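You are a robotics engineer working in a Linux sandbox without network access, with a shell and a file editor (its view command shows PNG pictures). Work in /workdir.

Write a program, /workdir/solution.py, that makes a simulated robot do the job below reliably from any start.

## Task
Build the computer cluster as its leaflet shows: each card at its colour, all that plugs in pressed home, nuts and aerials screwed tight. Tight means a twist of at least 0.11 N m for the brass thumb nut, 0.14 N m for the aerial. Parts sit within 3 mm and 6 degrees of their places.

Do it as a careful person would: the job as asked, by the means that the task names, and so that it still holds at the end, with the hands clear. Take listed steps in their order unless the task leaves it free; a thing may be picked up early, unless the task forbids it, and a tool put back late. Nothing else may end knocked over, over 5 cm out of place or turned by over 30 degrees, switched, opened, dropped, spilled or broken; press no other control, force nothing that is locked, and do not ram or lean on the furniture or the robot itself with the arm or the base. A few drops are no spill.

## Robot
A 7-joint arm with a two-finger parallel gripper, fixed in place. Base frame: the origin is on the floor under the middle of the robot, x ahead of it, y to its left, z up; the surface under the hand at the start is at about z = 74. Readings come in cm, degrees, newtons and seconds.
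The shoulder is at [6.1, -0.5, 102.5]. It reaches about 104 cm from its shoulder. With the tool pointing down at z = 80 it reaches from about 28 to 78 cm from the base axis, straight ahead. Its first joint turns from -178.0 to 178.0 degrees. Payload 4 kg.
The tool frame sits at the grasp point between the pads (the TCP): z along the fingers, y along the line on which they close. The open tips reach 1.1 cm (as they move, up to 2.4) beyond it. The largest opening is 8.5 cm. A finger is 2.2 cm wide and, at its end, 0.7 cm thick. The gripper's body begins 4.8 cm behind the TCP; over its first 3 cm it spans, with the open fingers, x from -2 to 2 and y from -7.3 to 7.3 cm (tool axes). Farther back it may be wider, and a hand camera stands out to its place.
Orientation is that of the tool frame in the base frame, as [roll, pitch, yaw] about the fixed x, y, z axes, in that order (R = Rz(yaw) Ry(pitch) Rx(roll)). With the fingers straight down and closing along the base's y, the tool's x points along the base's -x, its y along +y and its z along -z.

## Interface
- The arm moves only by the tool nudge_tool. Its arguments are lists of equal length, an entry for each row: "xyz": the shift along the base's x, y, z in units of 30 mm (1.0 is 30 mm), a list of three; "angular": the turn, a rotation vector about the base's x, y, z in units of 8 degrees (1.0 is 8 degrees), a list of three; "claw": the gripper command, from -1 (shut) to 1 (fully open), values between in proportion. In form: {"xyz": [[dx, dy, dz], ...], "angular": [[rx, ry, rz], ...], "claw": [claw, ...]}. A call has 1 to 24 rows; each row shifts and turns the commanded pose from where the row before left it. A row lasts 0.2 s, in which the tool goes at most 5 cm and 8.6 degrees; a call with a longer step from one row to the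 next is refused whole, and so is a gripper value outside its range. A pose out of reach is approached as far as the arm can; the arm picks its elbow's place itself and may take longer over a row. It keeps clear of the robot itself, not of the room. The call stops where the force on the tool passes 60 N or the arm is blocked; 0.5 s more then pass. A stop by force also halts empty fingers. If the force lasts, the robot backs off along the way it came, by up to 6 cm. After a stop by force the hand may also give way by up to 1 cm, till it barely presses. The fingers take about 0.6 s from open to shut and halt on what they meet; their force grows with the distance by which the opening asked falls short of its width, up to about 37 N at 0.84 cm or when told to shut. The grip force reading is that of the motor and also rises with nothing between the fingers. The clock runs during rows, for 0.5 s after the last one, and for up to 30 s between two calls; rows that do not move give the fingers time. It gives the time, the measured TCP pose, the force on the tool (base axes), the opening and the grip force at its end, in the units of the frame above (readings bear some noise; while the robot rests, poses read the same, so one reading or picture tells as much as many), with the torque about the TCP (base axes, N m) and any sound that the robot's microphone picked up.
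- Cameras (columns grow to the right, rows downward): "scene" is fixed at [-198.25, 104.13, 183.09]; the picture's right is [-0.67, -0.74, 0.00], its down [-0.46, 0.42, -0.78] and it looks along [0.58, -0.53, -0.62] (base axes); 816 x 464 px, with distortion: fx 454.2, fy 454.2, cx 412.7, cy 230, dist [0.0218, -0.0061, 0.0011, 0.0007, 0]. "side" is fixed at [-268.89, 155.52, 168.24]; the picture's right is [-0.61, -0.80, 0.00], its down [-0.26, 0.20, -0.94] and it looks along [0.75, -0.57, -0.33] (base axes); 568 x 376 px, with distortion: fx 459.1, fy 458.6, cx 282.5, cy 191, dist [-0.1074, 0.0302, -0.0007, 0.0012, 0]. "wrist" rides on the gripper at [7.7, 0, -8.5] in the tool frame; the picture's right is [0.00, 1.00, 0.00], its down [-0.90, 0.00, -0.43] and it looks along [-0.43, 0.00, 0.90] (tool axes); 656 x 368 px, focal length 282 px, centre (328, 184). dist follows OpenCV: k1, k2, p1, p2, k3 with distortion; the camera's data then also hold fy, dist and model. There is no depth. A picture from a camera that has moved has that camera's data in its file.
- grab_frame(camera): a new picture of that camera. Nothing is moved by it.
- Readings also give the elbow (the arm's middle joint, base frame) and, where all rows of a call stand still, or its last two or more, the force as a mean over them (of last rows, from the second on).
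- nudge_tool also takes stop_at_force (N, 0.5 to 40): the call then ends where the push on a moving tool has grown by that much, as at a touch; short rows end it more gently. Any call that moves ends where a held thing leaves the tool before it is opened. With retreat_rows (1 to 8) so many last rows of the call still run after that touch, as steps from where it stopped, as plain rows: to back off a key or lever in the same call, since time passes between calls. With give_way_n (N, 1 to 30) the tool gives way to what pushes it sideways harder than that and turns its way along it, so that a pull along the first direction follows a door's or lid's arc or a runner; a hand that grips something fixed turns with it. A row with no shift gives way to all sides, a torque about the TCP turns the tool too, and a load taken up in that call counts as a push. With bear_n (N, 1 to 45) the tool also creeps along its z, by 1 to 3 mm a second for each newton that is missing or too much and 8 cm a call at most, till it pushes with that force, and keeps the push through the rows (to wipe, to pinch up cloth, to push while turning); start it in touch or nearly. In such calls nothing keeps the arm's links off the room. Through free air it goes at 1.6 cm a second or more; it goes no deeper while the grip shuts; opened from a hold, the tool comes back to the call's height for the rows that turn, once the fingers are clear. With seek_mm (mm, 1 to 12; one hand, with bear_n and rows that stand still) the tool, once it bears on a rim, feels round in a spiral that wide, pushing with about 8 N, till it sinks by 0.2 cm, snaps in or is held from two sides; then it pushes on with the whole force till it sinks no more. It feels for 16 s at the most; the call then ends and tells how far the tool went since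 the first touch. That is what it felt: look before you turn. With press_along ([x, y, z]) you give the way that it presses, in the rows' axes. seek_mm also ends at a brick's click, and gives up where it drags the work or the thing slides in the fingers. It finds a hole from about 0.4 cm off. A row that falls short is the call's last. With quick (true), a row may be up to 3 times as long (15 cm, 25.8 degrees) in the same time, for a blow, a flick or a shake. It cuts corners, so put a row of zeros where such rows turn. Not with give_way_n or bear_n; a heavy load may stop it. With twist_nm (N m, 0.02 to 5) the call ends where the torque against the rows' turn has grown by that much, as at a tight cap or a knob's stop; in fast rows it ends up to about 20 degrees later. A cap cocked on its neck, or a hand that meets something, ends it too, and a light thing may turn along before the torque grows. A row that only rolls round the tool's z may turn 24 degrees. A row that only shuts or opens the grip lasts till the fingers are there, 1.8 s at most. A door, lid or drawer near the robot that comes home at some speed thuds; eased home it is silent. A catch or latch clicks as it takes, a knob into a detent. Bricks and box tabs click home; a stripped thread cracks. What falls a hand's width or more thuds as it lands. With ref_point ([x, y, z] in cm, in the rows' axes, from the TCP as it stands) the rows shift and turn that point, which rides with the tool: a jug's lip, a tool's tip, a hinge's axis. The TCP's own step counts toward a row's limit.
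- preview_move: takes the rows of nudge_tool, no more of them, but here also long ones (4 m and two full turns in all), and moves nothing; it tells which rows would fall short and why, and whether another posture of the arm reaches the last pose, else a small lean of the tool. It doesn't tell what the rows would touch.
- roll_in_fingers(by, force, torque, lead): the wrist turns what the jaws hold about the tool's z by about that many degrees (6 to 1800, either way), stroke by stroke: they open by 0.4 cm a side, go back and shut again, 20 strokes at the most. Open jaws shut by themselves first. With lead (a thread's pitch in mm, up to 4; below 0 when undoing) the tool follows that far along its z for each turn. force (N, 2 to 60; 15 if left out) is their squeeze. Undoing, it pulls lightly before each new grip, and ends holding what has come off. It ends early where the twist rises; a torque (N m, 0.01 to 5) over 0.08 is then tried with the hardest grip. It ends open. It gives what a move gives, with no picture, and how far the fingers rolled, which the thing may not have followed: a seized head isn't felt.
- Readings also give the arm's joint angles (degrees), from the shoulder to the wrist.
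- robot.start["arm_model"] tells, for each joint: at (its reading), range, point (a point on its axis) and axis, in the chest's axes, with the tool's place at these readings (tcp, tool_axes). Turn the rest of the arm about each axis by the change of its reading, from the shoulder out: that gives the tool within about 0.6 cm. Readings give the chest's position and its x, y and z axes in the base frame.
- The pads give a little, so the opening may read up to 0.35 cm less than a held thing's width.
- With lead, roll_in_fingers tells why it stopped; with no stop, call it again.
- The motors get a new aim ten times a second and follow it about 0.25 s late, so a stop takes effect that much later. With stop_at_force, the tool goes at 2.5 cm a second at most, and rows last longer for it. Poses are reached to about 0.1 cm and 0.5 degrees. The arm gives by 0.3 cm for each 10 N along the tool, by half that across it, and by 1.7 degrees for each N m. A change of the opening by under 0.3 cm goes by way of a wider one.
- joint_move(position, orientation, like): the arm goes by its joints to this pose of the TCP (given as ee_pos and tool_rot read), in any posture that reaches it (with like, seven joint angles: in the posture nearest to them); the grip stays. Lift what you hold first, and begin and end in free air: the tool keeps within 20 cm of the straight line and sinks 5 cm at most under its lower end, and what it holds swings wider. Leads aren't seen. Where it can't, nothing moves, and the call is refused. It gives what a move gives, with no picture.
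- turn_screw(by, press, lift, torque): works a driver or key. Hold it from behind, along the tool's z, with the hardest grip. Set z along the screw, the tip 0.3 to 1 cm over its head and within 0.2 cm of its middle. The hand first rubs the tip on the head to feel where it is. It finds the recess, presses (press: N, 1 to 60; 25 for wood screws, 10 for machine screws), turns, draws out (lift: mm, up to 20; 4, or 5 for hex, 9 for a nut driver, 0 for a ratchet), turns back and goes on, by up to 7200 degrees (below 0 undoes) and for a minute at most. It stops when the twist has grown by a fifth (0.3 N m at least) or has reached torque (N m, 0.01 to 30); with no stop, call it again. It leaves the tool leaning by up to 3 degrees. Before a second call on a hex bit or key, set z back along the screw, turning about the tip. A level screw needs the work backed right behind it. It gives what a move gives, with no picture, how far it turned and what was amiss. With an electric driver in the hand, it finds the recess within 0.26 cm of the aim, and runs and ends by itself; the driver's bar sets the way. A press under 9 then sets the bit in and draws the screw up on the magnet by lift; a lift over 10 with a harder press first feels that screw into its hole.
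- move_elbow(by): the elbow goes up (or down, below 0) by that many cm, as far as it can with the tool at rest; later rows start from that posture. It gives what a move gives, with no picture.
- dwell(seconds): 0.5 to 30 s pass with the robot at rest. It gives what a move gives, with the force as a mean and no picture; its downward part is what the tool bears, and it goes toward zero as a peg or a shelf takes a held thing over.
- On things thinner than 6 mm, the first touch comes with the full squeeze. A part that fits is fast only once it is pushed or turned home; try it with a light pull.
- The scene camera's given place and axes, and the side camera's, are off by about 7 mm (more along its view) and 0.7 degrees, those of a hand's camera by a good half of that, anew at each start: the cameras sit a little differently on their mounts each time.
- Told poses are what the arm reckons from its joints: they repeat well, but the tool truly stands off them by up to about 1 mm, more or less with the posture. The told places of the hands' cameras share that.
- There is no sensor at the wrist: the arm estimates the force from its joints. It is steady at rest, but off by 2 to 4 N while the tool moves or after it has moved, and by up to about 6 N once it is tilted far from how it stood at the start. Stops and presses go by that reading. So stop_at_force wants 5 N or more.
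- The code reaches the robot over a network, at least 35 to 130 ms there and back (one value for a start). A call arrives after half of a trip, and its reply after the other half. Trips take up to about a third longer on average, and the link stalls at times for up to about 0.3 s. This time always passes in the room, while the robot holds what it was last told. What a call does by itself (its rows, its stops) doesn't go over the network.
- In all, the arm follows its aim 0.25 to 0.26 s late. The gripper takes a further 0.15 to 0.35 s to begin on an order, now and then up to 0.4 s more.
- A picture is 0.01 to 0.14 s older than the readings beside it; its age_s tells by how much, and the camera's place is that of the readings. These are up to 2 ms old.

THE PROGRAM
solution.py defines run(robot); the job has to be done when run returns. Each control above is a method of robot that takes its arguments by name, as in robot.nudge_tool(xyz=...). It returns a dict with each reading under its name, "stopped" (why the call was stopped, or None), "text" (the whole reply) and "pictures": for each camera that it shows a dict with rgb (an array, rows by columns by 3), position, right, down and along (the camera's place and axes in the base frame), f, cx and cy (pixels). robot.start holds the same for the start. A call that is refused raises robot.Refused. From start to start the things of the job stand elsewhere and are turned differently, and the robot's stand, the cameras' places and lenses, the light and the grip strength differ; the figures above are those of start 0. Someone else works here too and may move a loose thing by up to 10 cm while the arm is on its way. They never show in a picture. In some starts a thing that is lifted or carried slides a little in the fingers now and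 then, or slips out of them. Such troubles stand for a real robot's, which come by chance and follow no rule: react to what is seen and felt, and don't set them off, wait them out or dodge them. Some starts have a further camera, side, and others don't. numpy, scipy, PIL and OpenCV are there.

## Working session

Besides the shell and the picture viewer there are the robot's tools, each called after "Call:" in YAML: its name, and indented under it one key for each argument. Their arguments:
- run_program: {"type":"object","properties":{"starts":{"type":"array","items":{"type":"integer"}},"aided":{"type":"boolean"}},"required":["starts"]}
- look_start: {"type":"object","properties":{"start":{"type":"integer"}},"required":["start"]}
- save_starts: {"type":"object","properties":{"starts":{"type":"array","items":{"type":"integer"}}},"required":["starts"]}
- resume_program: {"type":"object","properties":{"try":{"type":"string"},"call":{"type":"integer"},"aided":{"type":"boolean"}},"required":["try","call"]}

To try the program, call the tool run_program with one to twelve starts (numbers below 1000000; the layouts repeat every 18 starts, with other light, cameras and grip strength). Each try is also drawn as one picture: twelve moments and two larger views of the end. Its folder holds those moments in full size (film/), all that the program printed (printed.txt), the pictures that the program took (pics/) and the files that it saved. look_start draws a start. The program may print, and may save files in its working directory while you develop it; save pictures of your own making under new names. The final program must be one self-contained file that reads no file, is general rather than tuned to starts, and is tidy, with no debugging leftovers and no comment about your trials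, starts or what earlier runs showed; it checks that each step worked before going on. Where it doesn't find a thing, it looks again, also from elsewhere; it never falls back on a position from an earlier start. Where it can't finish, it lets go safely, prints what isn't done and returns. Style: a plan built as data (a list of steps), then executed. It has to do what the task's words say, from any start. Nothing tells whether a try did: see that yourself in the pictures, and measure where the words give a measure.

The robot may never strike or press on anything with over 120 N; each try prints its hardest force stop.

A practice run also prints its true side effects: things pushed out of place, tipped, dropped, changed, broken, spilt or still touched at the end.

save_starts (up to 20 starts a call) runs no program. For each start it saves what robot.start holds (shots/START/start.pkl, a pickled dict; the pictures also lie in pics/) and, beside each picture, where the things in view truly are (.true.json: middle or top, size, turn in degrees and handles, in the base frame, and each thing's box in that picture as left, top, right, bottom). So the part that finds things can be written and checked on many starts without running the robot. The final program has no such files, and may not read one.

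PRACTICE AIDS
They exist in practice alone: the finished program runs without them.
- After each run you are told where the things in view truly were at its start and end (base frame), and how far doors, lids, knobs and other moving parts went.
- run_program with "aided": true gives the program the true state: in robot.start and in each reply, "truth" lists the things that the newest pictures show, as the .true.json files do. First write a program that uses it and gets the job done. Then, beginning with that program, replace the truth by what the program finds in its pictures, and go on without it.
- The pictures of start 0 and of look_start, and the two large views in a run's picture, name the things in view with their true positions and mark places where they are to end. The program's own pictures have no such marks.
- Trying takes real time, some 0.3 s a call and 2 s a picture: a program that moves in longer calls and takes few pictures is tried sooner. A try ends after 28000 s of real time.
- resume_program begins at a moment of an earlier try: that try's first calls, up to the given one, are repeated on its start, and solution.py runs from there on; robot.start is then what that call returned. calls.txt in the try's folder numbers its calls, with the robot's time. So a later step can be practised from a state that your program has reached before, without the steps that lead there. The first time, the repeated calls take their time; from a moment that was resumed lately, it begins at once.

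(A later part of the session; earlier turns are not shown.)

```bash
cd /workdir && cat src/c_vision.py src/d_search.py
```

```text
# ---------------------------------------------------------------- matching models to pictures

NOMINAL_MOUNT = pose((7.7, 0, -8.5), np.c_[[0, 1, 0], unit(np.array([-0.903, 0, -0.4296])),
                                           unit(np.array([-0.4296, 0, 0.903]))])


@dataclass
class Lens:
    """How the wrist camera differs from what is told: its place on the mount and its colour cast."""
    offset: np.ndarray = field(default_factory=pose)
    gain: np.ndarray = field(default_factory=lambda: np.ones(3, np.float32))


def shaded(colour, upward):
    """The colour of a face whose normal points upward by so much."""
    dimming = 1 - np.clip(upward, -0.3, 1)
    return np.maximum(colour - dimming * (0.38 * colour + 25), 5)


def tone(colours):
    """Logarithmic brightness and chroma."""
    logs = np.log(colours + 15)
    brightness = logs @ np.full(3, 1 / 3, np.float32)
    return brightness, logs - brightness[..., None]


def likeness(colours, paint):
    """From 0 to 1, how well the colours pass for the paint in some light."""
    brightness, chroma = tone(colours)
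    brightest, hue = tone(paint)
    darkest = tone(shaded(paint, 0))[0]
    hue = hue * np.clip((chroma * hue).sum(-1) / ((hue * hue).sum(-1) + 1e-6), 0.8, 2)[..., None]
    off_hue = norm(chroma - hue, axis=-1) / (0.035 + 0.15 * norm(hue, axis=-1) + 3 * np.exp(-brightness))
    off_light = (brightness - np.clip(brightness, darkest - 0.3, brightest + 0.3)) / 0.2
    return np.exp(-(off_hue ** 2 + off_light ** 2) / 2)


@lru_cache(maxsize=None)
def likeness_table(paint):
    """The likeness of 64 x 64 x 64 colours to a paint, from 0 to 255."""
    return np.uint8(255 * likeness(5 * np.indices((64,) * 3, np.float32).reshape(3, -1).T, np.float32(paint[:3])))


class View:
    """A wrist picture, with the told pose of its camera and the fingers that show in it."""

    def __init__(self, picture, opening, lens):
        self.rgb = picture["rgb"]
        self.focal = picture["f"]
        self.centre = np.array([picture["cx"], picture["cy"]]) - 0.5
        left, _, right = np.linalg.svd(np.c_[picture["right"], picture["down"], picture["along"]])
        self.told = pose(picture["position"], left @ right)
        self.hand = hand_shape(round(opening, 1), False), self.told @ inverse(NOMINAL_MOUNT)
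        self.lens = lens

    @property
    def camera(self):
        return self.told @ self.lens.offset

    @cached_property
    def smooth(self):
        return cv2.GaussianBlur(self.rgb * self.lens.gain, (0, 0), 0.6)

    @cached_property
    def colour_index(self):
        return np.int32(np.minimum(np.rint(self.smooth / 5), 63) @ np.float32([64 * 64, 64, 1]))

    def pixels(self, local):
        """Pixels of points that are given in the camera's frame."""
        return local[..., :2] / np.maximum(local[..., 2:], 0.5) * self.focal + self.centre

    def project(self, points):
        return self.pixels(apply(inverse(self.camera), points))

    def rays(self, pixels):
        return np.c_[(pixels - self.centre) / self.focal, np.ones(len(pixels))]

    def at_height(self, pixels, height):
        camera = self.camera
        rays = self.rays(np.atleast_2d(pixels)) @ camera[:3, :3].T
        return camera[:3, 3] + rays * (height - camera[2, 3]) / np.minimum(rays[:, 2:], -1e-3)

    def inside(self, pixels, margin=3):
        size = np.array(self.rgb.shape[1::-1])
        return ((pixels > margin) & (pixels < size - 1 - margin)).all(-1)

    def colours(self, pixels):
        """Colours at an array (n, m, 2) of pixels."""
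        return cv2.remap(self.smooth, pixels.astype(np.float32), None, cv2.INTER_LINEAR,
                         borderMode=cv2.BORDER_REPLICATE)


class Tracer:
    """Casts a view's rays at bodies, which are (shape, pose) pairs."""

    def __init__(self, view, bodies):
        self.view = view
        bodies = bodies + [view.hand]
        to_camera = inverse(view.camera)
        self.up = to_camera[:3, 2]
        self.planes = np.vstack([s.planes @ inverse(to_camera @ at) for s, at in bodies]).T.astype(np.float32)
        corners = np.vstack([apply(to_camera @ at, s.corners) for s, at in bodies])
        pixels = view.pixels(corners)
        self.low, self.high = pixels.min(1), pixels.max(1)
        self.high[corners[..., 2].max(1) < 0.5] = -np.inf
        self.paints = np.vstack([s.paints for s, _ in bodies] + [MAT])

    def cast(self, pixels):
        """Depth, solid (-1 for none) and face normal at which each pixel's ray ends."""
        depth = np.full(len(pixels), np.inf)
        solid = np.full(len(pixels), -1)
        normal = np.tile(self.up, (len(pixels), 1))
        near = np.flatnonzero(((self.low < pixels.max(0, initial=-np.inf))
                               & (self.high > pixels.min(0, initial=np.inf))).all(1))
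        (x, y), (left, top), (right, bottom) = pixels.T, self.low[near].T[..., None], self.high[near].T[..., None]
        which, ray = np.nonzero((x > left) & (x < right) & (y > top) & (y < bottom))
        planes = self.planes.take(near[which], axis=2)
        across, down, _ = np.float32(self.view.rays(pixels)[ray].T)
        slope = planes[0] * across + planes[1] * down + planes[2] + 1e-12
        reach = -planes[3] / slope
        entries = np.where(slope < 0, reach, -np.inf)
        entry = entries.max(0)
        hits = np.flatnonzero((entry > 0) & (entry < np.where(slope > 0, reach, np.inf).min(0)))
        hits = hits[np.argsort(-entry[hits])]
        depth[ray[hits]], solid[ray[hits]] = entry[hits], near[which[hits]]
        normal[ray[hits]] = planes[:3, entries[:, hits].argmax(0), hits].T
        return depth, solid, normal

    def shades(self, pixels):
        """Expected colour, how sure that colour is, and the solid at each pixel."""
        _, solid, normal = self.cast(pixels)
        return shaded(self.paints[solid, :3], normal @ self.up[:, None]), self.paints[solid, 3], solid


class Outline:
    """Points on those edges of a shape that a view should show, with the contrast expected."""

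    def __init__(self, view, shape, at, others, spacing=4.0):
        self.view = view
        local = inverse(view.camera) @ at
        ends = apply(local, shape.edges)
        facing = np.einsum("efk,ek->ef", shape.edge_normals @ local[:3, :3].T, ends[:, 0]) < 0
        shown = facing.any(1) & ~(shape.outline_only & facing.all(1)) & (ends[..., 2].min(1) > 1)
        run = np.diff(view.pixels(ends), axis=1)[:, 0]
        length = norm(run, axis=1)
        counts = np.minimum(np.where(shown & (length > 1.5), np.ceil(length / spacing), 0), 150)
        counts = counts.astype(int)
        edge = np.repeat(np.arange(len(counts)), counts)
        share = (np.arange(len(edge)) - (np.cumsum(counts) - counts)[edge] + 0.5) / counts[edge]
        points = shape.edges[edge, 0] + share[:, None] * (shape.edges[edge, 1] - shape.edges[edge, 0])
        inside = view.inside(view.pixels(apply(local, points)))
        edge, points = edge[inside], points[inside]
        across = unit(run[edge, ::-1] * [1, -1])
        seen = apply(local, points)
        pixels = view.pixels(seen)
        tracer = Tracer(view, [(shape, at)] + others)
        probes = pixels + np.array([-2.5, -0.8, 0.8, 2.5])[:, None, None] * across
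        colour, sure, solid = (a.reshape((4, len(edge)) + a.shape[1:])
                               for a in tracer.shades(probes.reshape(-1, 2)))
        contrasts = np.diff(colour, axis=0)
        size, contrast = norm(contrasts[1], axis=1), unit(contrasts[1])
        rival = np.maximum((contrasts[0] * contrast).sum(1), (contrasts[2] * contrast).sum(1))
        keep = ((tracer.cast(pixels)[0] > seen[:, 2] - 0.04)
                & (solid[1:3] == shape.edge_solid[edge]).any(0) & (sure.min(0) >= 0)
                & (size > 15) & (rival < 0.7 * size))
        self.points, self.across, self.contrast = points[keep], across[keep], contrast[keep]
        self.sure = (sure[1:3].min(0) * np.clip(size / 60 - 0.5, 0, 1))[keep]
        self.weight = np.clip(size / 80, 0.2, 1)[keep]

    def strength(self, at, reach):
        """How much like the expected edge the picture is, across each point: and the pixels."""
        pixels = self.view.project(apply(at, self.points))
        steps = np.arange(-reach - 1, reach + 1.1, 0.5)
        line = pixels[:, None] + steps[:, None] * self.across[:, None]
        along = self.across[:, None, ::-1] * [-1, 1]
        profile = sum(self.view.colours(line + k * along) for k in (-1.2, 0, 1.2)) / 3
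        slope = profile[:, 2:] - profile[:, :-2]
        size = norm(slope, axis=2)
        agreement = np.einsum("nsk,nk->ns", slope, self.contrast) / (size + 1e-6)
        sure = self.sure[:, None]
        return size * (1 - sure + sure * np.clip(0.4 + 1.5 * agreement, 0, 1)), pixels

    def match(self, at, reach):
        """Offset (pixels) from each point to the likeliest edge within reach, and its weight."""
        if not len(self.points):
            return np.zeros(0), np.zeros(0)
        strength, _ = self.strength(at, reach)
        left, middle, right = strength[:, :-2], strength[:, 1:-1], strength[:, 2:]
        steps = np.arange(middle.shape[1]) * 0.5 - reach
        clarity = np.where((middle >= left) & (middle > right) & (middle > 5), middle / (middle + 15), 0)
        best = (clarity * np.exp(-(steps / reach) ** 2)).argmax(1)
        left, middle, right, clarity = (a[np.arange(len(best)), best] for a in (left, middle, right, clarity))
        fine = 0.25 * (right - left) / np.maximum(2 * middle - left - right, 1e-6)
        return steps[best] + np.clip(fine, -0.25, 0.25), clarity * self.weight

    def gradient(self, at):
        """The points in the base frame, and how each one's offset grows as it moves."""
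        camera = self.view.camera
        points = apply(at, self.points)
        local = apply(inverse(camera), points)
        slope = np.c_[self.across, -(self.across * local[:, :2]).sum(1) / local[:, 2]]
        return points, (slope * self.view.focal / local[:, 2:]) @ camera[:3, :3].T


def fit(shape, at, views, others, slack, reaches=(4, 2.5, 1.5), axes=np.eye(3), lens_slack=None):
    """The pose near the given one at which the shape's edges lie on those in the views.

    Slack tells how far it may be off: three shifts and three turns (degrees) along the axes.
    With lens_slack the camera's offset on its mount is fitted too.
    """
    start, lens = at, views[0].lens
    spread = np.r_[slack, lens_slack or [1e-5] * 6] * np.tile(np.repeat([1, np.pi / 180], 3), 2)
    frame = block_diag(axes, axes, np.eye(6))
    stiffness = frame @ np.diag(spread ** -2) @ frame.T
    for reach in reaches:
        rows = []
        for view in views:
            outline = Outline(view, shape, at, others)
            points, slope = outline.gradient(at)
            mount = view.told[:3, :3]
            rows.append(np.c_[slope, np.cross(points - at[:3, 3], slope), -slope @ mount,
                              np.cross(slope, points - view.camera[:3, 3]) @ mount,
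                              np.transpose(outline.match(at, reach))])
        rows = np.vstack(rows)
        slopes, offsets, weights = rows[:, :12], rows[:, 12], rows[:, 13]
        home = np.r_[step_between(at, start), step_between(lens.offset, pose()) * bool(lens_slack)]
        step = np.zeros(12)
        for tolerance in reach * np.array([0.6, 0.4, 0.3, 0.25]):
            weighted = slopes.T * weights / (1 + ((offsets - slopes @ step) / tolerance) ** 2)
            step = np.linalg.solve(weighted @ slopes + stiffness, weighted @ offsets + stiffness @ home)
        at = moved(at, step[:6])
        if lens_slack:
            lens.offset = moved(lens.offset, step[6:])
    return at


def resemblance(shape, at, views, others, any_colour=False):
    """From 0 to 1, how well the views show the shape at that pose; and on how many points."""
    edges, weights, tints = [], [], []
    for view in views:
        outline = Outline(view, shape, at, others, 3)
        if len(outline.points) < 4:
            continue
        offsets, found = outline.match(at, 3)
        tolerance = max(1.0, 0.07 * view.focal / norm(view.camera[:3, 3] - at[:3, 3]))
        edges.extend(found * np.exp(-(offsets / tolerance) ** 2 / 2))
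        weights.extend(outline.weight)
        rim = view.project(apply(at, outline.points))
        grid = np.stack(np.meshgrid(*np.linspace(rim.min(0), rim.max(0), 18)[1:-1].T), -1).reshape(-1, 2)
        solid = Tracer(view, [(shape, at)] + others).cast(grid)[1]
        own = (solid >= 0) & (solid < len(shape.solids))
        colours, paints = view.colours(grid[None])[0, own], shape.paints[solid[own]]
        glaring = (paints[:, 3] < 1) & ((colours / view.lens.gain).max(1) > 240)
        tints.extend(np.maximum(likeness(colours, paints[:, :3]), 0.6 * (glaring | any_colour)))
    if not tints:
        return 0.0, 0
    return sum(edges) / sum(weights) * min(1, np.mean(tints) / 0.6), len(edges)

# ---------------------------------------------------------------- searching the table

def best_views(shape, at, views, others, count=4):
    """The views that show the shape largest and least hidden."""
    points = apply(at, np.vstack([shape.solids[0].corners, shape.middle]) * 0.7 + shape.middle * 0.3)
    merits = []
    for view in views:
        local = apply(inverse(view.camera), points)
        pixels = view.pixels(local)
        shown = view.inside(pixels) & (local[:, 2] > 2)
        if shown.any():
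            shown &= Tracer(view, others).cast(pixels)[0] > local[:, 2] - 0.3
        merits.append(shown.mean() ** 2 / norm(local[-1]))
    return [views[k] for k in np.argsort(merits)[::-1][:count] if merits[k] > 0]


def ring_round(points, margin, height, count=20):
    """Evenly spaced points round the given ones, as seen from above."""
    ring = points[ConvexHull(points[:, :2]).vertices] * [1, 1, 0] + EZ * height
    sides = np.roll(ring, -1, 0) - ring
    ends = np.r_[0, np.cumsum(norm(sides, axis=1))]
    share, side = np.modf(np.interp((np.arange(count) + 0.5) * ends[-1] / count, ends, np.arange(len(ends))))
    side = side.astype(int)
    return ring[side] + share[:, None] * sides[side] + margin * unit(np.cross(sides[side], EZ))


def template(shape, rest):
    """Points on and round a resting shape, each with a paint and a weight for or against it."""
    shape = Shape([solid.placed(rest) for solid in shape.solids])
    spots = shape.low + (shape.high - shape.low) * (np.arange(1, 45)[:, None] * [0.7549, 0.5698, 0] % 1)
    slope = shape.planes[..., 2] + 1e-9
    heights = -(np.einsum("sfk,nk->nsf", shape.planes[..., :2], spots[:, :2]) + shape.planes[..., 3]) / slope
    tops = np.where(slope > 0, heights, np.inf).min(2)
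    tops[tops < np.where(slope < 0, heights, -np.inf).max(2)] = -np.inf
    spots[:, 2] = tops.max(1) - 0.15
    on_top = [(spot, shape.solids[k].paint) for spot, k in zip(spots, tops.argmax(1)) if spot[2] > -np.inf]
    top_paint = statistics.mode(paint for _, paint in on_top)
    top_height = np.median([spot[2] for spot, _ in on_top])
    main, corners = shape.solids[0], shape.corners.reshape(-1, 3)
    points = [(spot, paint, 1 / len(on_top)) for spot, paint in on_top]
    for ring, paint, weight in (
            (ring_round(corners, 0.8, top_height), top_paint, -1),
            (ring_round(main.corners, -0.3, main.corners[:, 2].min() + 0.3), main.paint, 0.7),
            (ring_round(corners, 1.5, TABLE, 12), MAT, 0.5), (ring_round(corners, 1.5, TABLE, 12), WOOD, 0.5)):
        points += [(spot, paint, weight / len(ring)) for spot in ring]
    return points


class TableMap:
    """Looks at a patch of the table from several views at once, for things not yet known."""
    CELL = 0.4

    def __init__(self, views, bodies, low, high):
        self.views, self.low = views, np.asarray(low, float)
        self.size = tuple(int(cells) for cells in (high - self.low) / self.CELL)
        self.free = [self.unexplained(view, bodies) for view in views]
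        self.tinted, self.layers = {}, {}

    @staticmethod
    def unexplained(view, bodies):
        """The pixels that neither the hand nor a known body covers."""
        mask = np.ones(view.rgb.shape[:2], np.uint8)
        for shape, at in bodies + [view.hand]:
            for corners in apply(inverse(view.camera) @ at, shape.corners):
                if corners[:, 2].max() > 1:
                    cv2.fillConvexPoly(mask, cv2.convexHull(view.pixels(corners).astype(np.int32)), 0)
        return cv2.erode(mask, np.ones((5, 5)))

    def layer(self, paint, height):
        """For each cell at that height, how much like the paint it looks."""
        if paint not in self.tinted:
            self.tinted[paint] = [
                cv2.blur(cv2.merge([likeness_table(paint)[view.colour_index] * free, 255 * free]), (3, 3))
                for view, free in zip(self.views, self.free)]
        if (paint, height) not in self.layers:
            total = np.float32(0)
            plane = np.array([[self.CELL, 0, self.low[0]], [0, self.CELL, self.low[1]], [0, 0, height], EZ])
            for view, image in zip(self.views, self.tinted[paint]):
                lens = np.c_[EX * view.focal, EY * view.focal, [*view.centre, 1]]
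                total = total + cv2.warpPerspective(image, lens @ (inverse(view.camera) @ plane)[:3], self.size,
                                                    flags=cv2.INTER_LINEAR | cv2.WARP_INVERSE_MAP)
            self.layers[paint, height] = (total[..., 0] + 25) / (total[..., 1] + 180)
        return self.layers[paint, height]

    def clear_spots(self):
        """Places on the table, each with its distance from the table's edge and from unknown things."""
        bare = np.maximum(self.layer(MAT, TABLE), self.layer(WOOD, TABLE))
        room = cv2.distanceTransform(cv2.medianBlur(np.uint8(bare > 0.12), 5), cv2.DIST_L2, 3)
        cells = np.indices(self.size).T[::4, ::4].reshape(-1, 2)
        return self.low + cells * self.CELL, room[::4, ::4].ravel() * self.CELL

    def candidates(self, points, symmetry, count):
        """The likeliest poses of a template, each with its score."""
        spots = np.array([spot for spot, _, _ in points])
        radius = norm(spots[:, :2], axis=1).max()
        edge = int(radius / self.CELL) + 2
        keys = [(paint, round(spot[2] * 3) / 3, weight) for spot, paint, weight in points]
        layers = {key: np.pad(self.layer(*key[:2]), edge, constant_values=0.14) * key[2] for key in set(keys)}
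        yaws = np.arange(0, 360 / symmetry, 5 if radius > 5 else 15) if symmetry else [0]
        best, best_yaw = np.zeros((2,) + self.size[::-1], np.float32)
        for yaw in yaws:
            score = np.zeros_like(best)
            for key, (x, y, _) in zip(keys, np.rint(apply(turn(EZ, yaw), spots) / self.CELL).astype(int) + edge):
                score += layers[key][y:y + self.size[1], x:x + self.size[0]]
            best_yaw[score > best] = yaw
            best = np.maximum(best, score)
        found = []
        while len(found) < count and best.max() > 0.55:
            _, score, _, (x, y) = cv2.minMaxLoc(best)
            found.append((score, pose([*(self.low + np.array([x, y]) * self.CELL), 0]) @ turn(EZ, best_yaw[y, x])))
            cv2.circle(best, (x, y), int(0.6 * radius / self.CELL) + 1, 0, -1)
        return found


def search(table_map, kind, shape, others):
    """The poses at which the views show a thing of that kind, with their scores, the best first."""
    rests = [raised(rest, TABLE) for rest in kind.rests]
    marks = [(spot + TABLE * EZ, paint, weight) for spot, paint, weight in kind.marks]
    guesses = [(score, at, rest) for rest in rests for score, at in table_map.candidates(
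        marks or template(shape, rest), kind.symmetry if abs(rest[2, 2]) > 0.99 else 1, 5)]
    guesses.sort(key=lambda guess: -guess[0])
    found = []
    for rank, (_, at, rest) in enumerate(guesses[:5 + 2 * len(rests)]):
        views = best_views(shape, at @ rest, table_map.views, others)
        yaws = (0, 180) if kind.symmetry == 1 or abs(rest[2, 2]) < 0.99 else (0,)
        if rank < len(rests) and shape.radius < 6 and kind.symmetry:
            yaws = [yaw + more for yaw in yaws for more in (0, 45, 90, 135)]
        for yaw in yaws if views else ():
            fitted = fit(shape, at @ turn(EZ, yaw) @ rest, views, others, (2, 2, 0.01, 0.03, 0.03, 30), (7, 5, 3, 2))
            score, points = resemblance(shape, fitted, views, others)
            found.append((score * points / (points + 15), fitted))
    return sorted(found, key=lambda entry: -entry[0])
```

```bash
cd /workdir && cat src/e_arm.py src/f_scene.py src/g_grips.py
```

```text
# ---------------------------------------------------------------- moving the arm

WIDEST = 8.5
TOUCH = 8       # N


class Setback(Exception):
    """Something did not work as planned; the step can be tried again."""


def hand_pose(at, bearing, swing=(0, 0, 0)):
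    """Fingers down with the camera on the side of the bearing, then swung by a rotation vector."""
    return moved(turn(EZ, bearing) @ turn(EX, 180), np.r_[at, swing])


def lean_of(tool):
    return np.degrees(np.arccos(np.clip(-tool[2, 2], -1, 1)))


def withdrawn(tool, distance):
    """The tool drawn upward within the plane of its pads."""
    return pose(unit(EZ - tool[:3, 1] * tool[2, 1]) * distance) @ tool


class Arm:
    """The robot's arm and gripper, with their latest readings."""

    def __init__(self, robot):
        self.robot = robot
        self.aperture = WIDEST
        self.note(robot.start)
        model = robot.start["arm_model"]
        joints = np.array([model["point"][k] for k in (1, 3, 5)] + [model["tcp"]])
        self.upper_arm, self.forearm, self.hand_length = norm(np.diff(joints, axis=0), axis=1)
        shoulder = np.r_[model["point"][0][:2], joints[0, 2]]
        self.shoulder = robot.start["chest position"] + shoulder @ robot.start["chest axes"]

    def note(self, reply):
        self.at = pose(reply["ee_pos"], Rotation.from_euler("xyz", reply["tool_rot"], degrees=True).as_matrix())
        self.opening = reply["grip_width"]
        self.reply = reply
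        return reply

    def call(self, control, **arguments):
        try:
            return self.note(getattr(self.robot, control)(**arguments))
        except self.robot.Refused as refusal:
            raise Setback(str(refusal)) from refusal

    def to_wrist(self, tool):
        return tool[:3, 3] - self.hand_length * tool[:3, 2] - self.shoulder

    def to_elbow(self, wrist):
        """From the shoulder to the elbow at its highest."""
        along = unit(wrist)
        ahead = (self.upper_arm ** 2 - self.forearm ** 2 + wrist @ wrist) / (2 * norm(wrist))
        return along * ahead + unit(EZ - along * along[2]) * np.sqrt(max(self.upper_arm ** 2 - ahead ** 2, 0))

    def attitude(self, tool):
        """The wrist's roll, and the bearing and swing with which hand_pose gives the tool."""
        swing = unit(np.array([tool[1, 2], -tool[0, 2], 0])) * np.radians(lean_of(tool))
        outward = bearing_of(self.to_wrist(tool))
        roll = (bearing_of(cv2.Rodrigues(-swing)[0] @ tool[:3, 0]) - outward + 180) % 360 - 180
        return roll, outward + roll, swing

    def spans(self, tool):
        """Whether the arm gets there neither stretched, nor upright, nor bent too far."""
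        wrist = self.to_wrist(tool)
        if not 27 < norm(wrist) < self.upper_arm + self.forearm - 1.7:
            return False
        elbow = self.to_elbow(wrist)
        return elbow[:2] @ unit(wrist[:2]) > 7 and unit(wrist - elbow) @ tool[:3, 2] > -0.3

    def reaches(self, tool):
        return self.spans(tool) and abs(self.attitude(tool)[0]) < 160

    def eased(self, tool):
        """The pose, leaned outward or inward as little as the arm needs to get there."""
        across = unit(np.cross(self.to_wrist(tool), EZ))
        leaned = (moved(tool, np.r_[0, 0, 0, across * np.radians(lean * way)])
                  for lean in range(0, 45, 3) for way in (1, -1))
        return next(filter(self.spans, leaned), tool)

    def line(self, start, end, stride):
        """Poses from start to end, turning the way round that the wrist allows."""
        first, last = (np.r_[tool[:3, 3], np.hstack(self.attitude(tool)[1:])] for tool in (start, end))
        change = last - first
        angle = abs(change[3]) + np.degrees(norm(change[4:]))
        count = int(max(norm(change[:3]) / stride, angle / 8.3)) + 1
        return [hand_pose(p[:3], p[3], p[4:]) for p in np.linspace(first, last, count + 1)]

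    def nudge(self, steps=((0,) * 6,), **options):
        steps = np.array(steps, float)
        return self.call("nudge_tool", xyz=(steps[:, :3] / 3).tolist(),
                         angular=(np.degrees(steps[:, 3:]) / 8).tolist(),
                         claw=[float(2 * self.aperture / WIDEST - 1)] * len(steps), **options)

    def glide(self, *targets, stride=4.0, **options):
        """Goes through the targets in straight lines."""
        path = [self.at]
        for target in targets:
            path += self.line(path[-1], target, stride)[1:]
        steps = [step_between(*pair) for pair in itertools.pairwise(path)]
        for first in range(0, len(steps), 24):
            if self.nudge(steps[first:first + 24], **options)["stopped"]:
                raise Setback(self.reply["stopped"])

    def creep(self, *targets):
        """Goes slowly through the targets, stops at a touch, and corrects what is left over."""
        self.glide(*targets, stride=2, stop_at_force=15)
        for within in (0.1, 0.2):
            distance, angle = apart(self.at, targets[-1])
            if distance > within or angle > 8 * within:
                self.glide(targets[-1], stop_at_force=15)
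        if apart(self.at, targets[-1])[0] > 0.4:
            raise Setback("the hand fell short of its pose")

    def touch(self, target):
        """Goes gently toward the target, till it meets something."""
        steps = [step_between(*pair) for pair in itertools.pairwise(self.line(self.at, target, 0.25))]
        self.nudge(steps[:24], stop_at_force=TOUCH)

    def set_opening(self, width):
        self.aperture = min(width, WIDEST)
        self.nudge()

    def lift_elbow(self):
        sag = (self.shoulder + self.to_elbow(self.to_wrist(self.at)) - self.reply["elbow"])[2]
        if sag > 1.5:
            self.call("move_elbow", by=float(sag))

    def unwind(self, target):
        """Goes to a pose in free air by the joints, into the plain posture with the elbow up."""
        roll, bearing, _ = self.attitude(target)
        self.call("joint_move", position=target[:3, 3].tolist(),
                  orientation=Rotation.from_matrix(target[:3, :3]).as_euler("xyz", degrees=True).tolist(),
                  like=[float(bearing - roll), 25, 0, 90, 0, 65, float(roll)])

# ---------------------------------------------------------------- keeping track of the things

SEEN = 0.25     # the least resemblance at which a thing counts as seen
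ON_TABLE = (1, 1, 0.01, 0.03, 0.03, 10)
IN_POCKET = (0.1, 0.1, 0.01, 0.3, 2, 1)
IN_SEAT = (0.03, 0.03, 0.3, 0.3, 1, 1)
IN_FINGERS = (0.03, 0.05, 0.03, 1, 0.5, 1)
SLID = (1, 0.05, 1, 1, 10, 1)
ANYHOW = (1, 1, 0.5, 10, 10, 10)


@dataclass(eq=False)
class Thing:
    """A thing on the table, or one that a holder (the arm, the chassis or a rack) carries."""
    kind: Kind
    place: np.ndarray = None    # its pose, in the holder's frame if it has one
    holder: object = None
    missing: bool = True        # it is not at that place, or has not been found yet
    quality: float = 0.0        # its resemblance when it was last seen from nearby

    @property
    def at(self):
        return self.holder.at @ self.place if self.holder else self.place

    @property
    def middle(self):
        return apply(self.at, self.kind.shape.middle)

    def put(self, at, holder=None):
        self.place = inverse(holder.at) @ at if holder else at
        self.holder, self.missing = holder, False


class Scene:
    """What is known of the bench, and the ways to bring that up to date from pictures."""

    def __init__(self, kinds):
        self.lens = Lens()
        self.chassis, self.leaflet = Thing(CHASSIS), Thing(LEAFLET)
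        self.racks = [Thing(kind) for kind in RACKS]
        self.parts = [Thing(kind) for kind in kinds]
        self.clear_spots = None

    def bodies(self, *without):
        """The shapes and poses of the known things, but for the given ones and what they hold."""
        return [(thing.kind.shape, thing.at) for thing in [self.chassis, self.leaflet, *self.racks, *self.parts]
                if not thing.missing and thing not in without and thing.holder not in without]

    def held_by(self, holder):
        return [part for part in self.parts if part.holder is holder and not part.missing]

    def loaded_shape(self, thing):
        """The shape of a thing with what it holds; a rack not yet found is taken to be filled."""
        loads = [(part.kind, part.place) for part in self.held_by(thing)]
        if thing.missing:
            loads += [(kind, place) for kind, place in thing.kind.pockets if kind not in (POWER, RADIO)]
        solids = [solid.placed(place) for kind, place in loads for solid in kind.shape.solids]
        return Shape(thing.kind.shape.solids + solids) if solids else thing.kind.shape

    def clear_spot(self, part, shoulder):
        """A place for a part on the bare table, with room for the hand and in easy reach."""
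        spots, room = self.clear_spots
        known = np.vstack([apply(at, shape.dots) for shape, at in self.bodies(part)])
        room = np.minimum(room, KDTree(known[:, :2]).query(spots)[0])
        merits = (np.minimum(room, 8) - 0.15 * abs(norm(spots - shoulder[:2], axis=1) - 48)
                  - 0.15 * norm(spots - self.chassis.middle[:2], axis=1))
        return pose([*spots[merits.argmax()], TABLE])

    def balance_colours(self, views):
        """Takes the colour cast from the mat, the only large thing that is more green than red."""
        colours = np.vstack([view.rgb[::4, ::4].reshape(-1, 3) for view in views]).astype(np.float32)
        red, green, _ = colours.T
        mat = colours[(green > 1.04 * red) & (green < 1.35 * red) & (green > 70)]
        if len(mat) > 1000:
            self.lens.gain = np.float32(MAT[:3]) / np.median(mat, 0)

    def calibrate(self, views):
        """Fits the camera's place on its mount together with the chassis."""
        self.chassis.put(fit(CHASSIS.shape, self.chassis.at, views, self.bodies(self.chassis),
                             (1, 1, 0.02, 0.1, 0.1, 3), (9, 6, 4, 3, 2, 1.5, 1.5),
                             lens_slack=(0.4, 0.4, 0.6, 0.5, 0.5, 0.5)))

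    def read_labels(self, views):
        """For each colour of card, the slot whose label has that colour."""
        shown = []
        for x in SLOTS:
            label = apply(self.chassis.at, [(x, LABEL_Y, BOARD_TOP + 0.01)])
            colours = []
            for view in views:
                pixel, tracer = view.project(label), Tracer(view, self.bodies())
                if view.inside(pixel)[0] and tuple(tracer.paints[tracer.cast(pixel)[1][0]]) == LABEL:
                    colours.append(view.colours(pixel[None])[0, 0])
            if not colours:
                raise Setback("a slot's label could not be seen")
            shown.append(tone(np.median(colours, 0))[1])
        hues = {colour: tone(np.array(paint[:3]))[1] for colour, paint in CARD_PAINTS.items()}
        order = min(itertools.permutations(hues),
                    key=lambda colours: norm(np.array([hues[colour] for colour in colours]) - shown))
        return dict(zip(order, SLOTS))

    def sightings(self, thing, views, centre, span):
        """Where on the table round the centre the views show the thing, the best first."""
        others = self.bodies(thing)
        table_map = TableMap(views, others, centre[:2] - span, centre[:2] + span)
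        found = search(table_map, thing.kind, self.loaded_shape(thing), others)
        return [(score, at) for score, at in found if norm(at[:2, 3] - centre[:2]) < span]

    def refit(self, thing, views, slack, axes=np.eye(3)):
        """The resemblance and pose of a thing near its known pose, or None if the views hide it."""
        shape, others = self.loaded_shape(thing), self.bodies(thing)
        fits = [fit(shape, thing.at, views, others, slack, reaches, axes)
                for reaches in ((3, 2, 1.5), (12, 8, 5, 3, 2, 1.5))]
        (score, points), at = max(((resemblance(shape, at, views, others), at) for at in fits),
                                  key=lambda entry: entry[0])
        return (score, at) if points > 12 else None

    def follow(self, thing, views):
        """Brings a thing's pose up to date, and tells whether it is still about where it was."""
        slack, axes = (IN_POCKET, thing.at[:3, :3]) if thing.holder else (ON_TABLE, np.eye(3))
        score, at = self.refit(thing, views, slack, axes) or (0, None)
        debug("follow", thing, score, at)
        if score < max(SEEN, 0.55 * thing.quality):
            return False
        thing.put(at, thing.holder)
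        return True

    def shows(self, part, views):
        """Whether the views show a part in the place that it is thought to have."""
        score, at = self.refit(part, views, IN_SEAT, part.at[:3, :3]) or (0, None)
        debug("confirm", part, score, at)
        return score > SEEN and norm(apply(at, part.kind.shape.middle) - part.middle) < 1

    def follow_in_fingers(self, part, view):
        """Brings a held part's pose up to date, and tells whether it has slid."""
        shape, others, axes = part.kind.shape, self.bodies(part), part.holder.at[:3, :3]

        def tried(start, slack, reaches):
            at = fit(shape, start, [view], others, slack, reaches, axes)
            return resemblance(shape, at, [view], others, any_colour=True)[0], at

        kept, unmoved = tried(part.at, IN_FINGERS, (3, 2, 1.5))
        score, at = max((tried(raised(part.at, -drop), SLID, (10, 7, 5, 3, 2, 1.5)) for drop in (0, 0.5, 1)),
                        key=lambda entry: entry[0])
        debug("held", part, score, at, kept)
        if score < max(kept + 0.15, SEEN):
            return False
        part.put(at @ inverse(unmoved) @ part.at, part.holder)
        return True

    def fill_racks(self, views):
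        """Looks in the racks' free pockets for the parts that are missing."""
        for part in self.parts:
            if part.missing:
                last_place, found = part.place, []
                for holder, at in self.free_pockets(part.kind):
                    part.put(at, holder)
                    near = best_views(part.kind.shape, at, views, self.bodies(part))
                    seen = near and self.refit(part, near, IN_POCKET, at[:3, :3])
                    debug("pocket", part, *(seen or (0, None)))
                    if seen and seen[0] > SEEN:
                        found.append((*seen, holder))
                part.place, part.holder, part.missing = last_place, None, True
                if found:
                    part.put(*max(found, key=lambda entry: entry[0])[1:])

    def free_pockets(self, kind):
        """The racks' empty pockets that take the kind, as (rack, pose) pairs."""
        return [(holder, holder.at @ place) for holder in self.racks if not holder.missing
                for taken, place in holder.kind.pockets
                if np.allclose(taken.shape.high, kind.shape.high)
                and all(norm(part.place[:2, 3] - place[:2, 3]) > 1 for part in self.held_by(holder))]

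# ---------------------------------------------------------------- choosing grips

PAD = np.array([(x, 0, -z) for x in np.arange(-1, 1.1, 0.2) for z in np.arange(0.1, 3.7, 0.2)])


@dataclass
class Grip:
    """A way to hold a part: the tool's pose in the part's frame and the width between the pads."""
    tool: np.ndarray
    width: float
    cost: float = 0.0


@dataclass
class Stance:
    """A grip as used at one place: the part's pose there and how wide the fingers may open."""
    grip: Grip
    at: np.ndarray
    opening: float
    cost: float

    @property
    def tool(self):
        return self.at @ self.grip.tool


def centred(place, grip_tool):
    """A part's pose in the tool's frame, once the shutting pads have squared and centred it."""
    pads = place @ grip_tool @ pose(2 * EZ)
    return pose(-EY * pads[1, 3]) @ aligned(place, pads[:3, 1], EY, pads[:3, 3])


@lru_cache(maxsize=None)
def grips_for(kind):
    """All ways to hold a kind of part, the firmest and most central first."""
    corners = kind.shape.solids[0].corners
    low, high = corners.min(0), corners.max(0)
    inset = min(high[2] - low[2], 2.6) / 2
    heights = {high[2] - inset, (low[2] + high[2]) / 2, low[2] + inset}
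    grips = []
    for rank, axis in enumerate(kind.jaws):
        width, half = 2 * high[axis], high[1 - axis]
        offsets = [0] if half < 1.5 else half * np.array([0, -0.35, 0.35, -0.7, 0.7])
        for angle in [-7, 7, *range(-180, 180, 15)]:
            heading = turn(EY, angle) @ turn(EX, 180)
            for offset, height, beyond in itertools.product(offsets, heights, (1.2, 0.85, 0.6, 0.3, 0)):
                tips = pose((offset, 0, height)) @ heading @ pose(EZ * beyond)
                x, _, z = apply(tips, PAD).T
                touching = (abs(x) < half) & (z > low[2]) & (z < high[2])
                area = touching.sum() * 0.04
                if area > 0.9:
                    cost = (rank + 1.5 / min(area, 5) + 0.5 * min(abs(x[touching].mean()), 3)
                            + 0.1 * beyond + 0.02 * (high[2] - height))
                    tool = turn(EZ, 90 * (1 - axis)) @ tips @ pose(-EZ * finger_tip(width))
                    grips.append(Grip(tool, width, cost))
                    if kind.symmetry == 1:
                        grips.append(Grip(tool @ turn(EZ, 180), width, cost))
    return sorted(grips, key=lambda grip: grip.cost)


@dataclass
class Site:
    """A place at which a part is to be taken or let go, with the posture wanted there."""
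    place: np.ndarray           # the part's pose, in the holder's frame if there is one
    holder: Thing = None
    entry: float = 1.0          # how deep the part enters
    easy_lean: float = 35.0     # the lean that costs as much as a grip across the wide side
    roll: float = 0.0           # the wrist's best roll

    @property
    def at(self):
        return self.holder.at @ self.place if self.holder else self.place

    def lean_cost(self, lean):
        return min((lean / self.easy_lean) ** 2, 2 + lean / 20) if lean < 62 else np.inf


class GripPlanner:
    """Finds grips on one part that the arm reaches and that keep the hand off the other things."""

    def __init__(self, arm, kind, others):
        self.arm, self.kind, self.others = arm, kind, others + [(GROUND, pose())]
        self.twins = np.array(kind.twins())

    def room(self, opening, tool):
        hand = hand_shape(round(opening, 1))
        gap = clearance(hand, tool, self.others[:-1])
        for distance in (2.5, 5) if gap > 0 else ():
            gap = clearance(hand, withdrawn(tool, distance), self.others[:-1], gap)
        return gap

    def stance(self, grip, site):
        """The best use of a grip at a site, or None."""
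        options = []
        for at in site.at @ self.twins:
            tool = at @ grip.tool
            cost = site.lean_cost(lean_of(tool)) + (tool[2, 1] / 0.2) ** 2
            if (cost < np.inf and abs(tool[2, 1]) < 0.6 and self.arm.reaches(tool)
                    and self.arm.spans(raised(tool, site.entry + 2.5))):
                options.append((cost + 0.3 * ((self.arm.attitude(tool)[0] - site.roll) / 150) ** 2, at, tool))
        best, shut = None, hand_shape(round(grip.width, 1))
        for cost, at, tool in sorted(options, key=lambda option: option[0]):
            if best and cost >= best.cost:
                break
            if clearance(shut, tool, self.others) < 0.08 or clearance(shut, tool, [(self.kind.shape, at)]) < -0.1:
                continue
            for play in (0.9, 0.6, 0.4, 0.25):
                gap = min(play, self.room(grip.width + 2 * play, tool))
                total = cost + 0.25 / max(gap, 1e-3) - 0.25 / 0.9
                if gap > 0.08 and (not best or total < best.cost - 1e-6):
                    best = Stance(grip, at, grip.width + 2 * play, total)
                if gap == play:
                    break
        return best

    def best(self, *sites, limit=np.inf):
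        """The cost and the stances of the best grip that serves all the sites, or None."""
        grips = grips_for(self.kind)
        pointing = np.array([grip.tool[:3, 2] for grip in grips])
        floors = np.array([grip.cost for grip in grips])
        for site in sites:
            upward = (pointing @ (site.at @ self.twins)[:, 2, :3].T).min(1)
            floors += [site.lean_cost(lean) for lean in np.degrees(np.arccos(np.clip(-upward, -1, 1)))]
        chosen = None
        for tried, index in enumerate(np.argsort(floors)):
            if floors[index] >= limit or (chosen and tried > 60):
                break
            stances = list(itertools.takewhile(bool, (self.stance(grips[index], site) for site in sites)))
            cost = grips[index].cost + sum(stance.cost for stance in stances)
            if len(stances) == len(sites) and cost < limit:
                limit, chosen = cost, (cost, *stances)
        return chosen
```

```bash
cd /workdir && cat src/h_scout.py
```

```text
# ---------------------------------------------------------------- getting about and looking

CRUISE = TABLE + 11.5       # the least height at which the hand and its load travel
SURVEY = (                  # (azimuth, radius) of a spot, and the camera's (roll, distance, lean)
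    [((azimuth, 62), (150, 43, 18)) for azimuth in (10, 40, 70)]
    + [((azimuth, 68), (80, 34, -10)) for azimuth in (65, 38, 10)]
    + [((azimuth, 42), (0, 38, 0)) for azimuth in (15, 48, 80)])
CALIBRATION = [(-145, 28, -10), (-90, 28, 25), (0, 28, -15), (90, 28, -20), (145, 28, 15)]


def viewpoint(target, bearing, distance, lean):
    """The tool pose from which the camera sees the target clear of the fingers."""
    sight = turn(EY, -15) @ pose(-EZ * distance)
    return hand_pose(target, bearing) @ turn(EY, -lean) @ pose(sight[:3, 3] - NOMINAL_MOUNT[:3, 3])


class Scout:
    """Takes the hand safely over the bench, and finds things with its camera."""

    def __init__(self, arm, scene):
        self.arm, self.scene = arm, scene

    def moving_bodies(self, tool):
        """The hand with its load; an empty one also as it is when it has opened."""
        loads = [(part.kind.shape, tool @ part.place) for part in self.scene.held_by(self.arm)]
        return [(hand_shape(round(self.arm.opening, 1)), tool)] + (loads or [(hand_shape(WIDEST), tool)])

    def above(self, tool, level):
        lowest = min(apply(at, shape.corners)[..., 2].min() for shape, at in self.moving_bodies(tool))
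        return raised(tool, max(0, level - lowest))

    def is_free(self, tool, margin=1.5):
        others = self.scene.bodies(self.arm)
        return all(clearance(shape, at, others, margin) >= margin for shape, at in self.moving_bodies(tool))

    def travel(self, target):
        """Goes over the target by the lowest free way, opening an empty hand as it goes."""
        arm = self.arm
        for level in CRUISE + np.arange(0, 20, 1.5):
            ends = [arm.eased(self.above(tool, level)) for tool in (arm.at, target)]
            path = [arm.eased(tool) for tool in arm.line(*ends, 3.5)]
            if all(map(self.is_free, path)):
                break
        rise = arm.line(arm.at, self.above(arm.at, level), 2.5)
        if apart(arm.at, rise[-1])[0] > 0.3:
            arm.glide(*map(arm.eased, rise[1:]))
        arm.lift_elbow()
        if not self.scene.held_by(arm):
            arm.aperture = WIDEST
        arm.glide(*path[1:])
        distance, angle = apart(arm.at, path[-1])
        if distance > 1.5 or angle > 6:
            debug("unwind", distance, angle, arm.reply["joint angles"])
            arm.glide(self.above(arm.at, level + 10))
            arm.unwind(arm.eased(self.above(target, level + 10)))
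            arm.glide(path[-1])
        if arm.opening < arm.aperture - 0.3:
            arm.nudge()

    def look(self, tool=None):
        if tool is not None:
            self.travel(tool)
        picture = self.arm.robot.grab_frame(camera="wrist")["pictures"]["wrist"]
        return View(picture, self.arm.opening, self.scene.lens)

    def look_at(self, target, roll, distance, lean):
        return self.look(viewpoint(target, bearing_of(target - self.arm.shoulder) + roll, distance, lean))

    def survey(self, shift=0):
        """Views of the whole table, from places that are turned by the shift (degrees)."""
        base = pose([*self.arm.shoulder[:2], TABLE])
        return [self.look_at(apply(base @ turn(EZ, azimuth + shift), EX * radius), *camera)
                for (azimuth, radius), camera in SURVEY]

    def look_round(self, thing, distance, count):
        """Views of a thing's place from several sides that leave it in sight."""
        arm, others = self.arm, self.scene.bodies(thing, self.arm)
        target = thing.middle
        options = []
        for bearing, lean, more in itertools.product(range(0, 360, 20), (-15, 0, 15, 30), (0, 5)):
            tool = viewpoint(target, bearing, distance + more, lean)
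            if arm.reaches(tool) and self.above(tool, CRUISE)[2, 3] < tool[2, 3] + 1 and self.is_free(tool, 2):
                sight = np.linspace(target, (tool @ NOMINAL_MOUNT)[:3, 3], 40)
                room = min(shape.distance(apply(inverse(at), sight[4:]), 2) for shape, at in [(GROUND, pose()), *others])
                options.append((tool, unit(sight[-1] - target), room - more / 15))
        views, sights = [], []
        for _ in range(min(count, len(options))):
            roll = arm.attitude(arm.at)[0]
            merits = [merit - abs(arm.attitude(tool)[0] - roll) / 150 - abs(sight[2] - 0.88)
                      + 4 * min([0.65] + [norm(sight - taken) for taken in sights])
                      for tool, sight, merit in options]
            tool, sight, _ = options.pop(int(np.argmax(merits)))
            views.append(self.look(tool))
            sights.append(sight)
        return views

    def take_stock(self):
        """Finds the chassis, calibrates the camera on it, finds all else, and gives the slots' colours."""
        scene = self.scene
        views = self.survey()
        scene.balance_colours(views)
        for shift in (30, -30, None):
            found = scene.sightings(scene.chassis, views, self.arm.shoulder, 90)
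            if found and found[0][0] > SEEN:
                break
            if shift is None:
                raise Setback("the chassis was not found")
            views += self.survey(shift)
        scene.chassis.put(found[0][1])
        scene.calibrate(views)
        close = [self.look_at(apply(scene.chassis.at, 2 * EZ), *camera) for camera in CALIBRATION]
        scene.calibrate(views + close)
        views += close
        debug("lens", step_between(pose(), scene.lens.offset), found[0][0])
        for thing in [scene.leaflet, *scene.racks]:
            self.spot(thing, views, 36 if thing is scene.leaflet else 48)
        self.spot_parts(views)
        return scene.read_labels(views)

    def take_stock_again(self):
        """Finds the chassis and the loose parts anew, as any of them may have been moved."""
        scene = self.scene
        self.locate(scene.chassis)
        views = self.survey()
        for part in scene.parts:
            if part.holder is None or part.holder in scene.racks:
                part.place, part.holder, part.missing, part.quality = part.at, None, True, 0
        self.spot_parts(views)

    def spot_parts(self, views):
        scene, centre = self.scene, self.scene.chassis.middle[:2]
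        scene.fill_racks(views)
        for part in scene.parts:
            if part.missing:
                self.spot(part, views, 52)
        scene.clear_spots = TableMap(views, scene.bodies(), centre - 45, centre + 45).clear_spots()

    def spot(self, thing, views, span):
        """Notes a thing where the views show it best within a span of the chassis."""
        for score, at in self.scene.sightings(thing, views, self.scene.chassis.middle, span)[:1]:
            if score > 0.7 * SEEN:
                thing.put(at)
            debug("spot", thing, score, at)

    def inspect(self, thing):
        """Looks closely at and round a thing's supposed place, and tells whether it is there."""
        scene, size = self.scene, thing.kind.shape.radius
        views = self.look_round(thing, 20 + 0.5 * size, 2)
        if not views:
            return False
        if thing.holder:
            return scene.follow(thing, views)
        supposed = [thing.at] + [at for _, at in scene.sightings(thing, views, thing.middle, size + 10)[:1]]
        found = [(0, thing.at)]
        for at, (slack, trust) in itertools.product(supposed, ((ON_TABLE, 1), (ANYHOW, 0.87))):
            thing.put(at)
            if seen := scene.refit(thing, views, slack):
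                found.append((trust * seen[0], seen[1]))
        score, at = max(found, key=lambda entry: entry[0])
        debug("inspect", thing, score, at, np.array([entry[0] for entry in found[1:]]))
        thing.put(at)
        thing.quality = score
        return score > SEEN

    def locate(self, thing):
        """Makes sure of a thing's pose: where it was, else near there, else anywhere on the table."""
        scene = self.scene
        if not thing.missing and self.inspect(thing):
            return
        last = thing.at
        for shift in ([None] if last is not None else []) + [0, 14]:
            thing.place, thing.holder, thing.missing, thing.quality = last, None, True, 0
            if shift is None:
                views, centre, span = self.look_round(thing, 32, 3), thing.middle, 25
            else:
                views, centre, span = self.survey(shift), scene.chassis.middle, 60
            scene.fill_racks(views)
            if not thing.missing and self.inspect(thing):
                return
            thing.missing, tried = True, []
            for score, at in scene.sightings(thing, views, centre, span):
                if score > 0.6 * SEEN and len(tried) < 3 and all(norm(at[:2, 3] - spot) > 5 for spot in tried):
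                    tried.append(at[:2, 3])
                    thing.put(at)
                    if self.inspect(thing):
                        return
        thing.place, thing.holder, thing.missing = last, None, True
        raise Setback(f"the {thing.kind.name} was not found")
```

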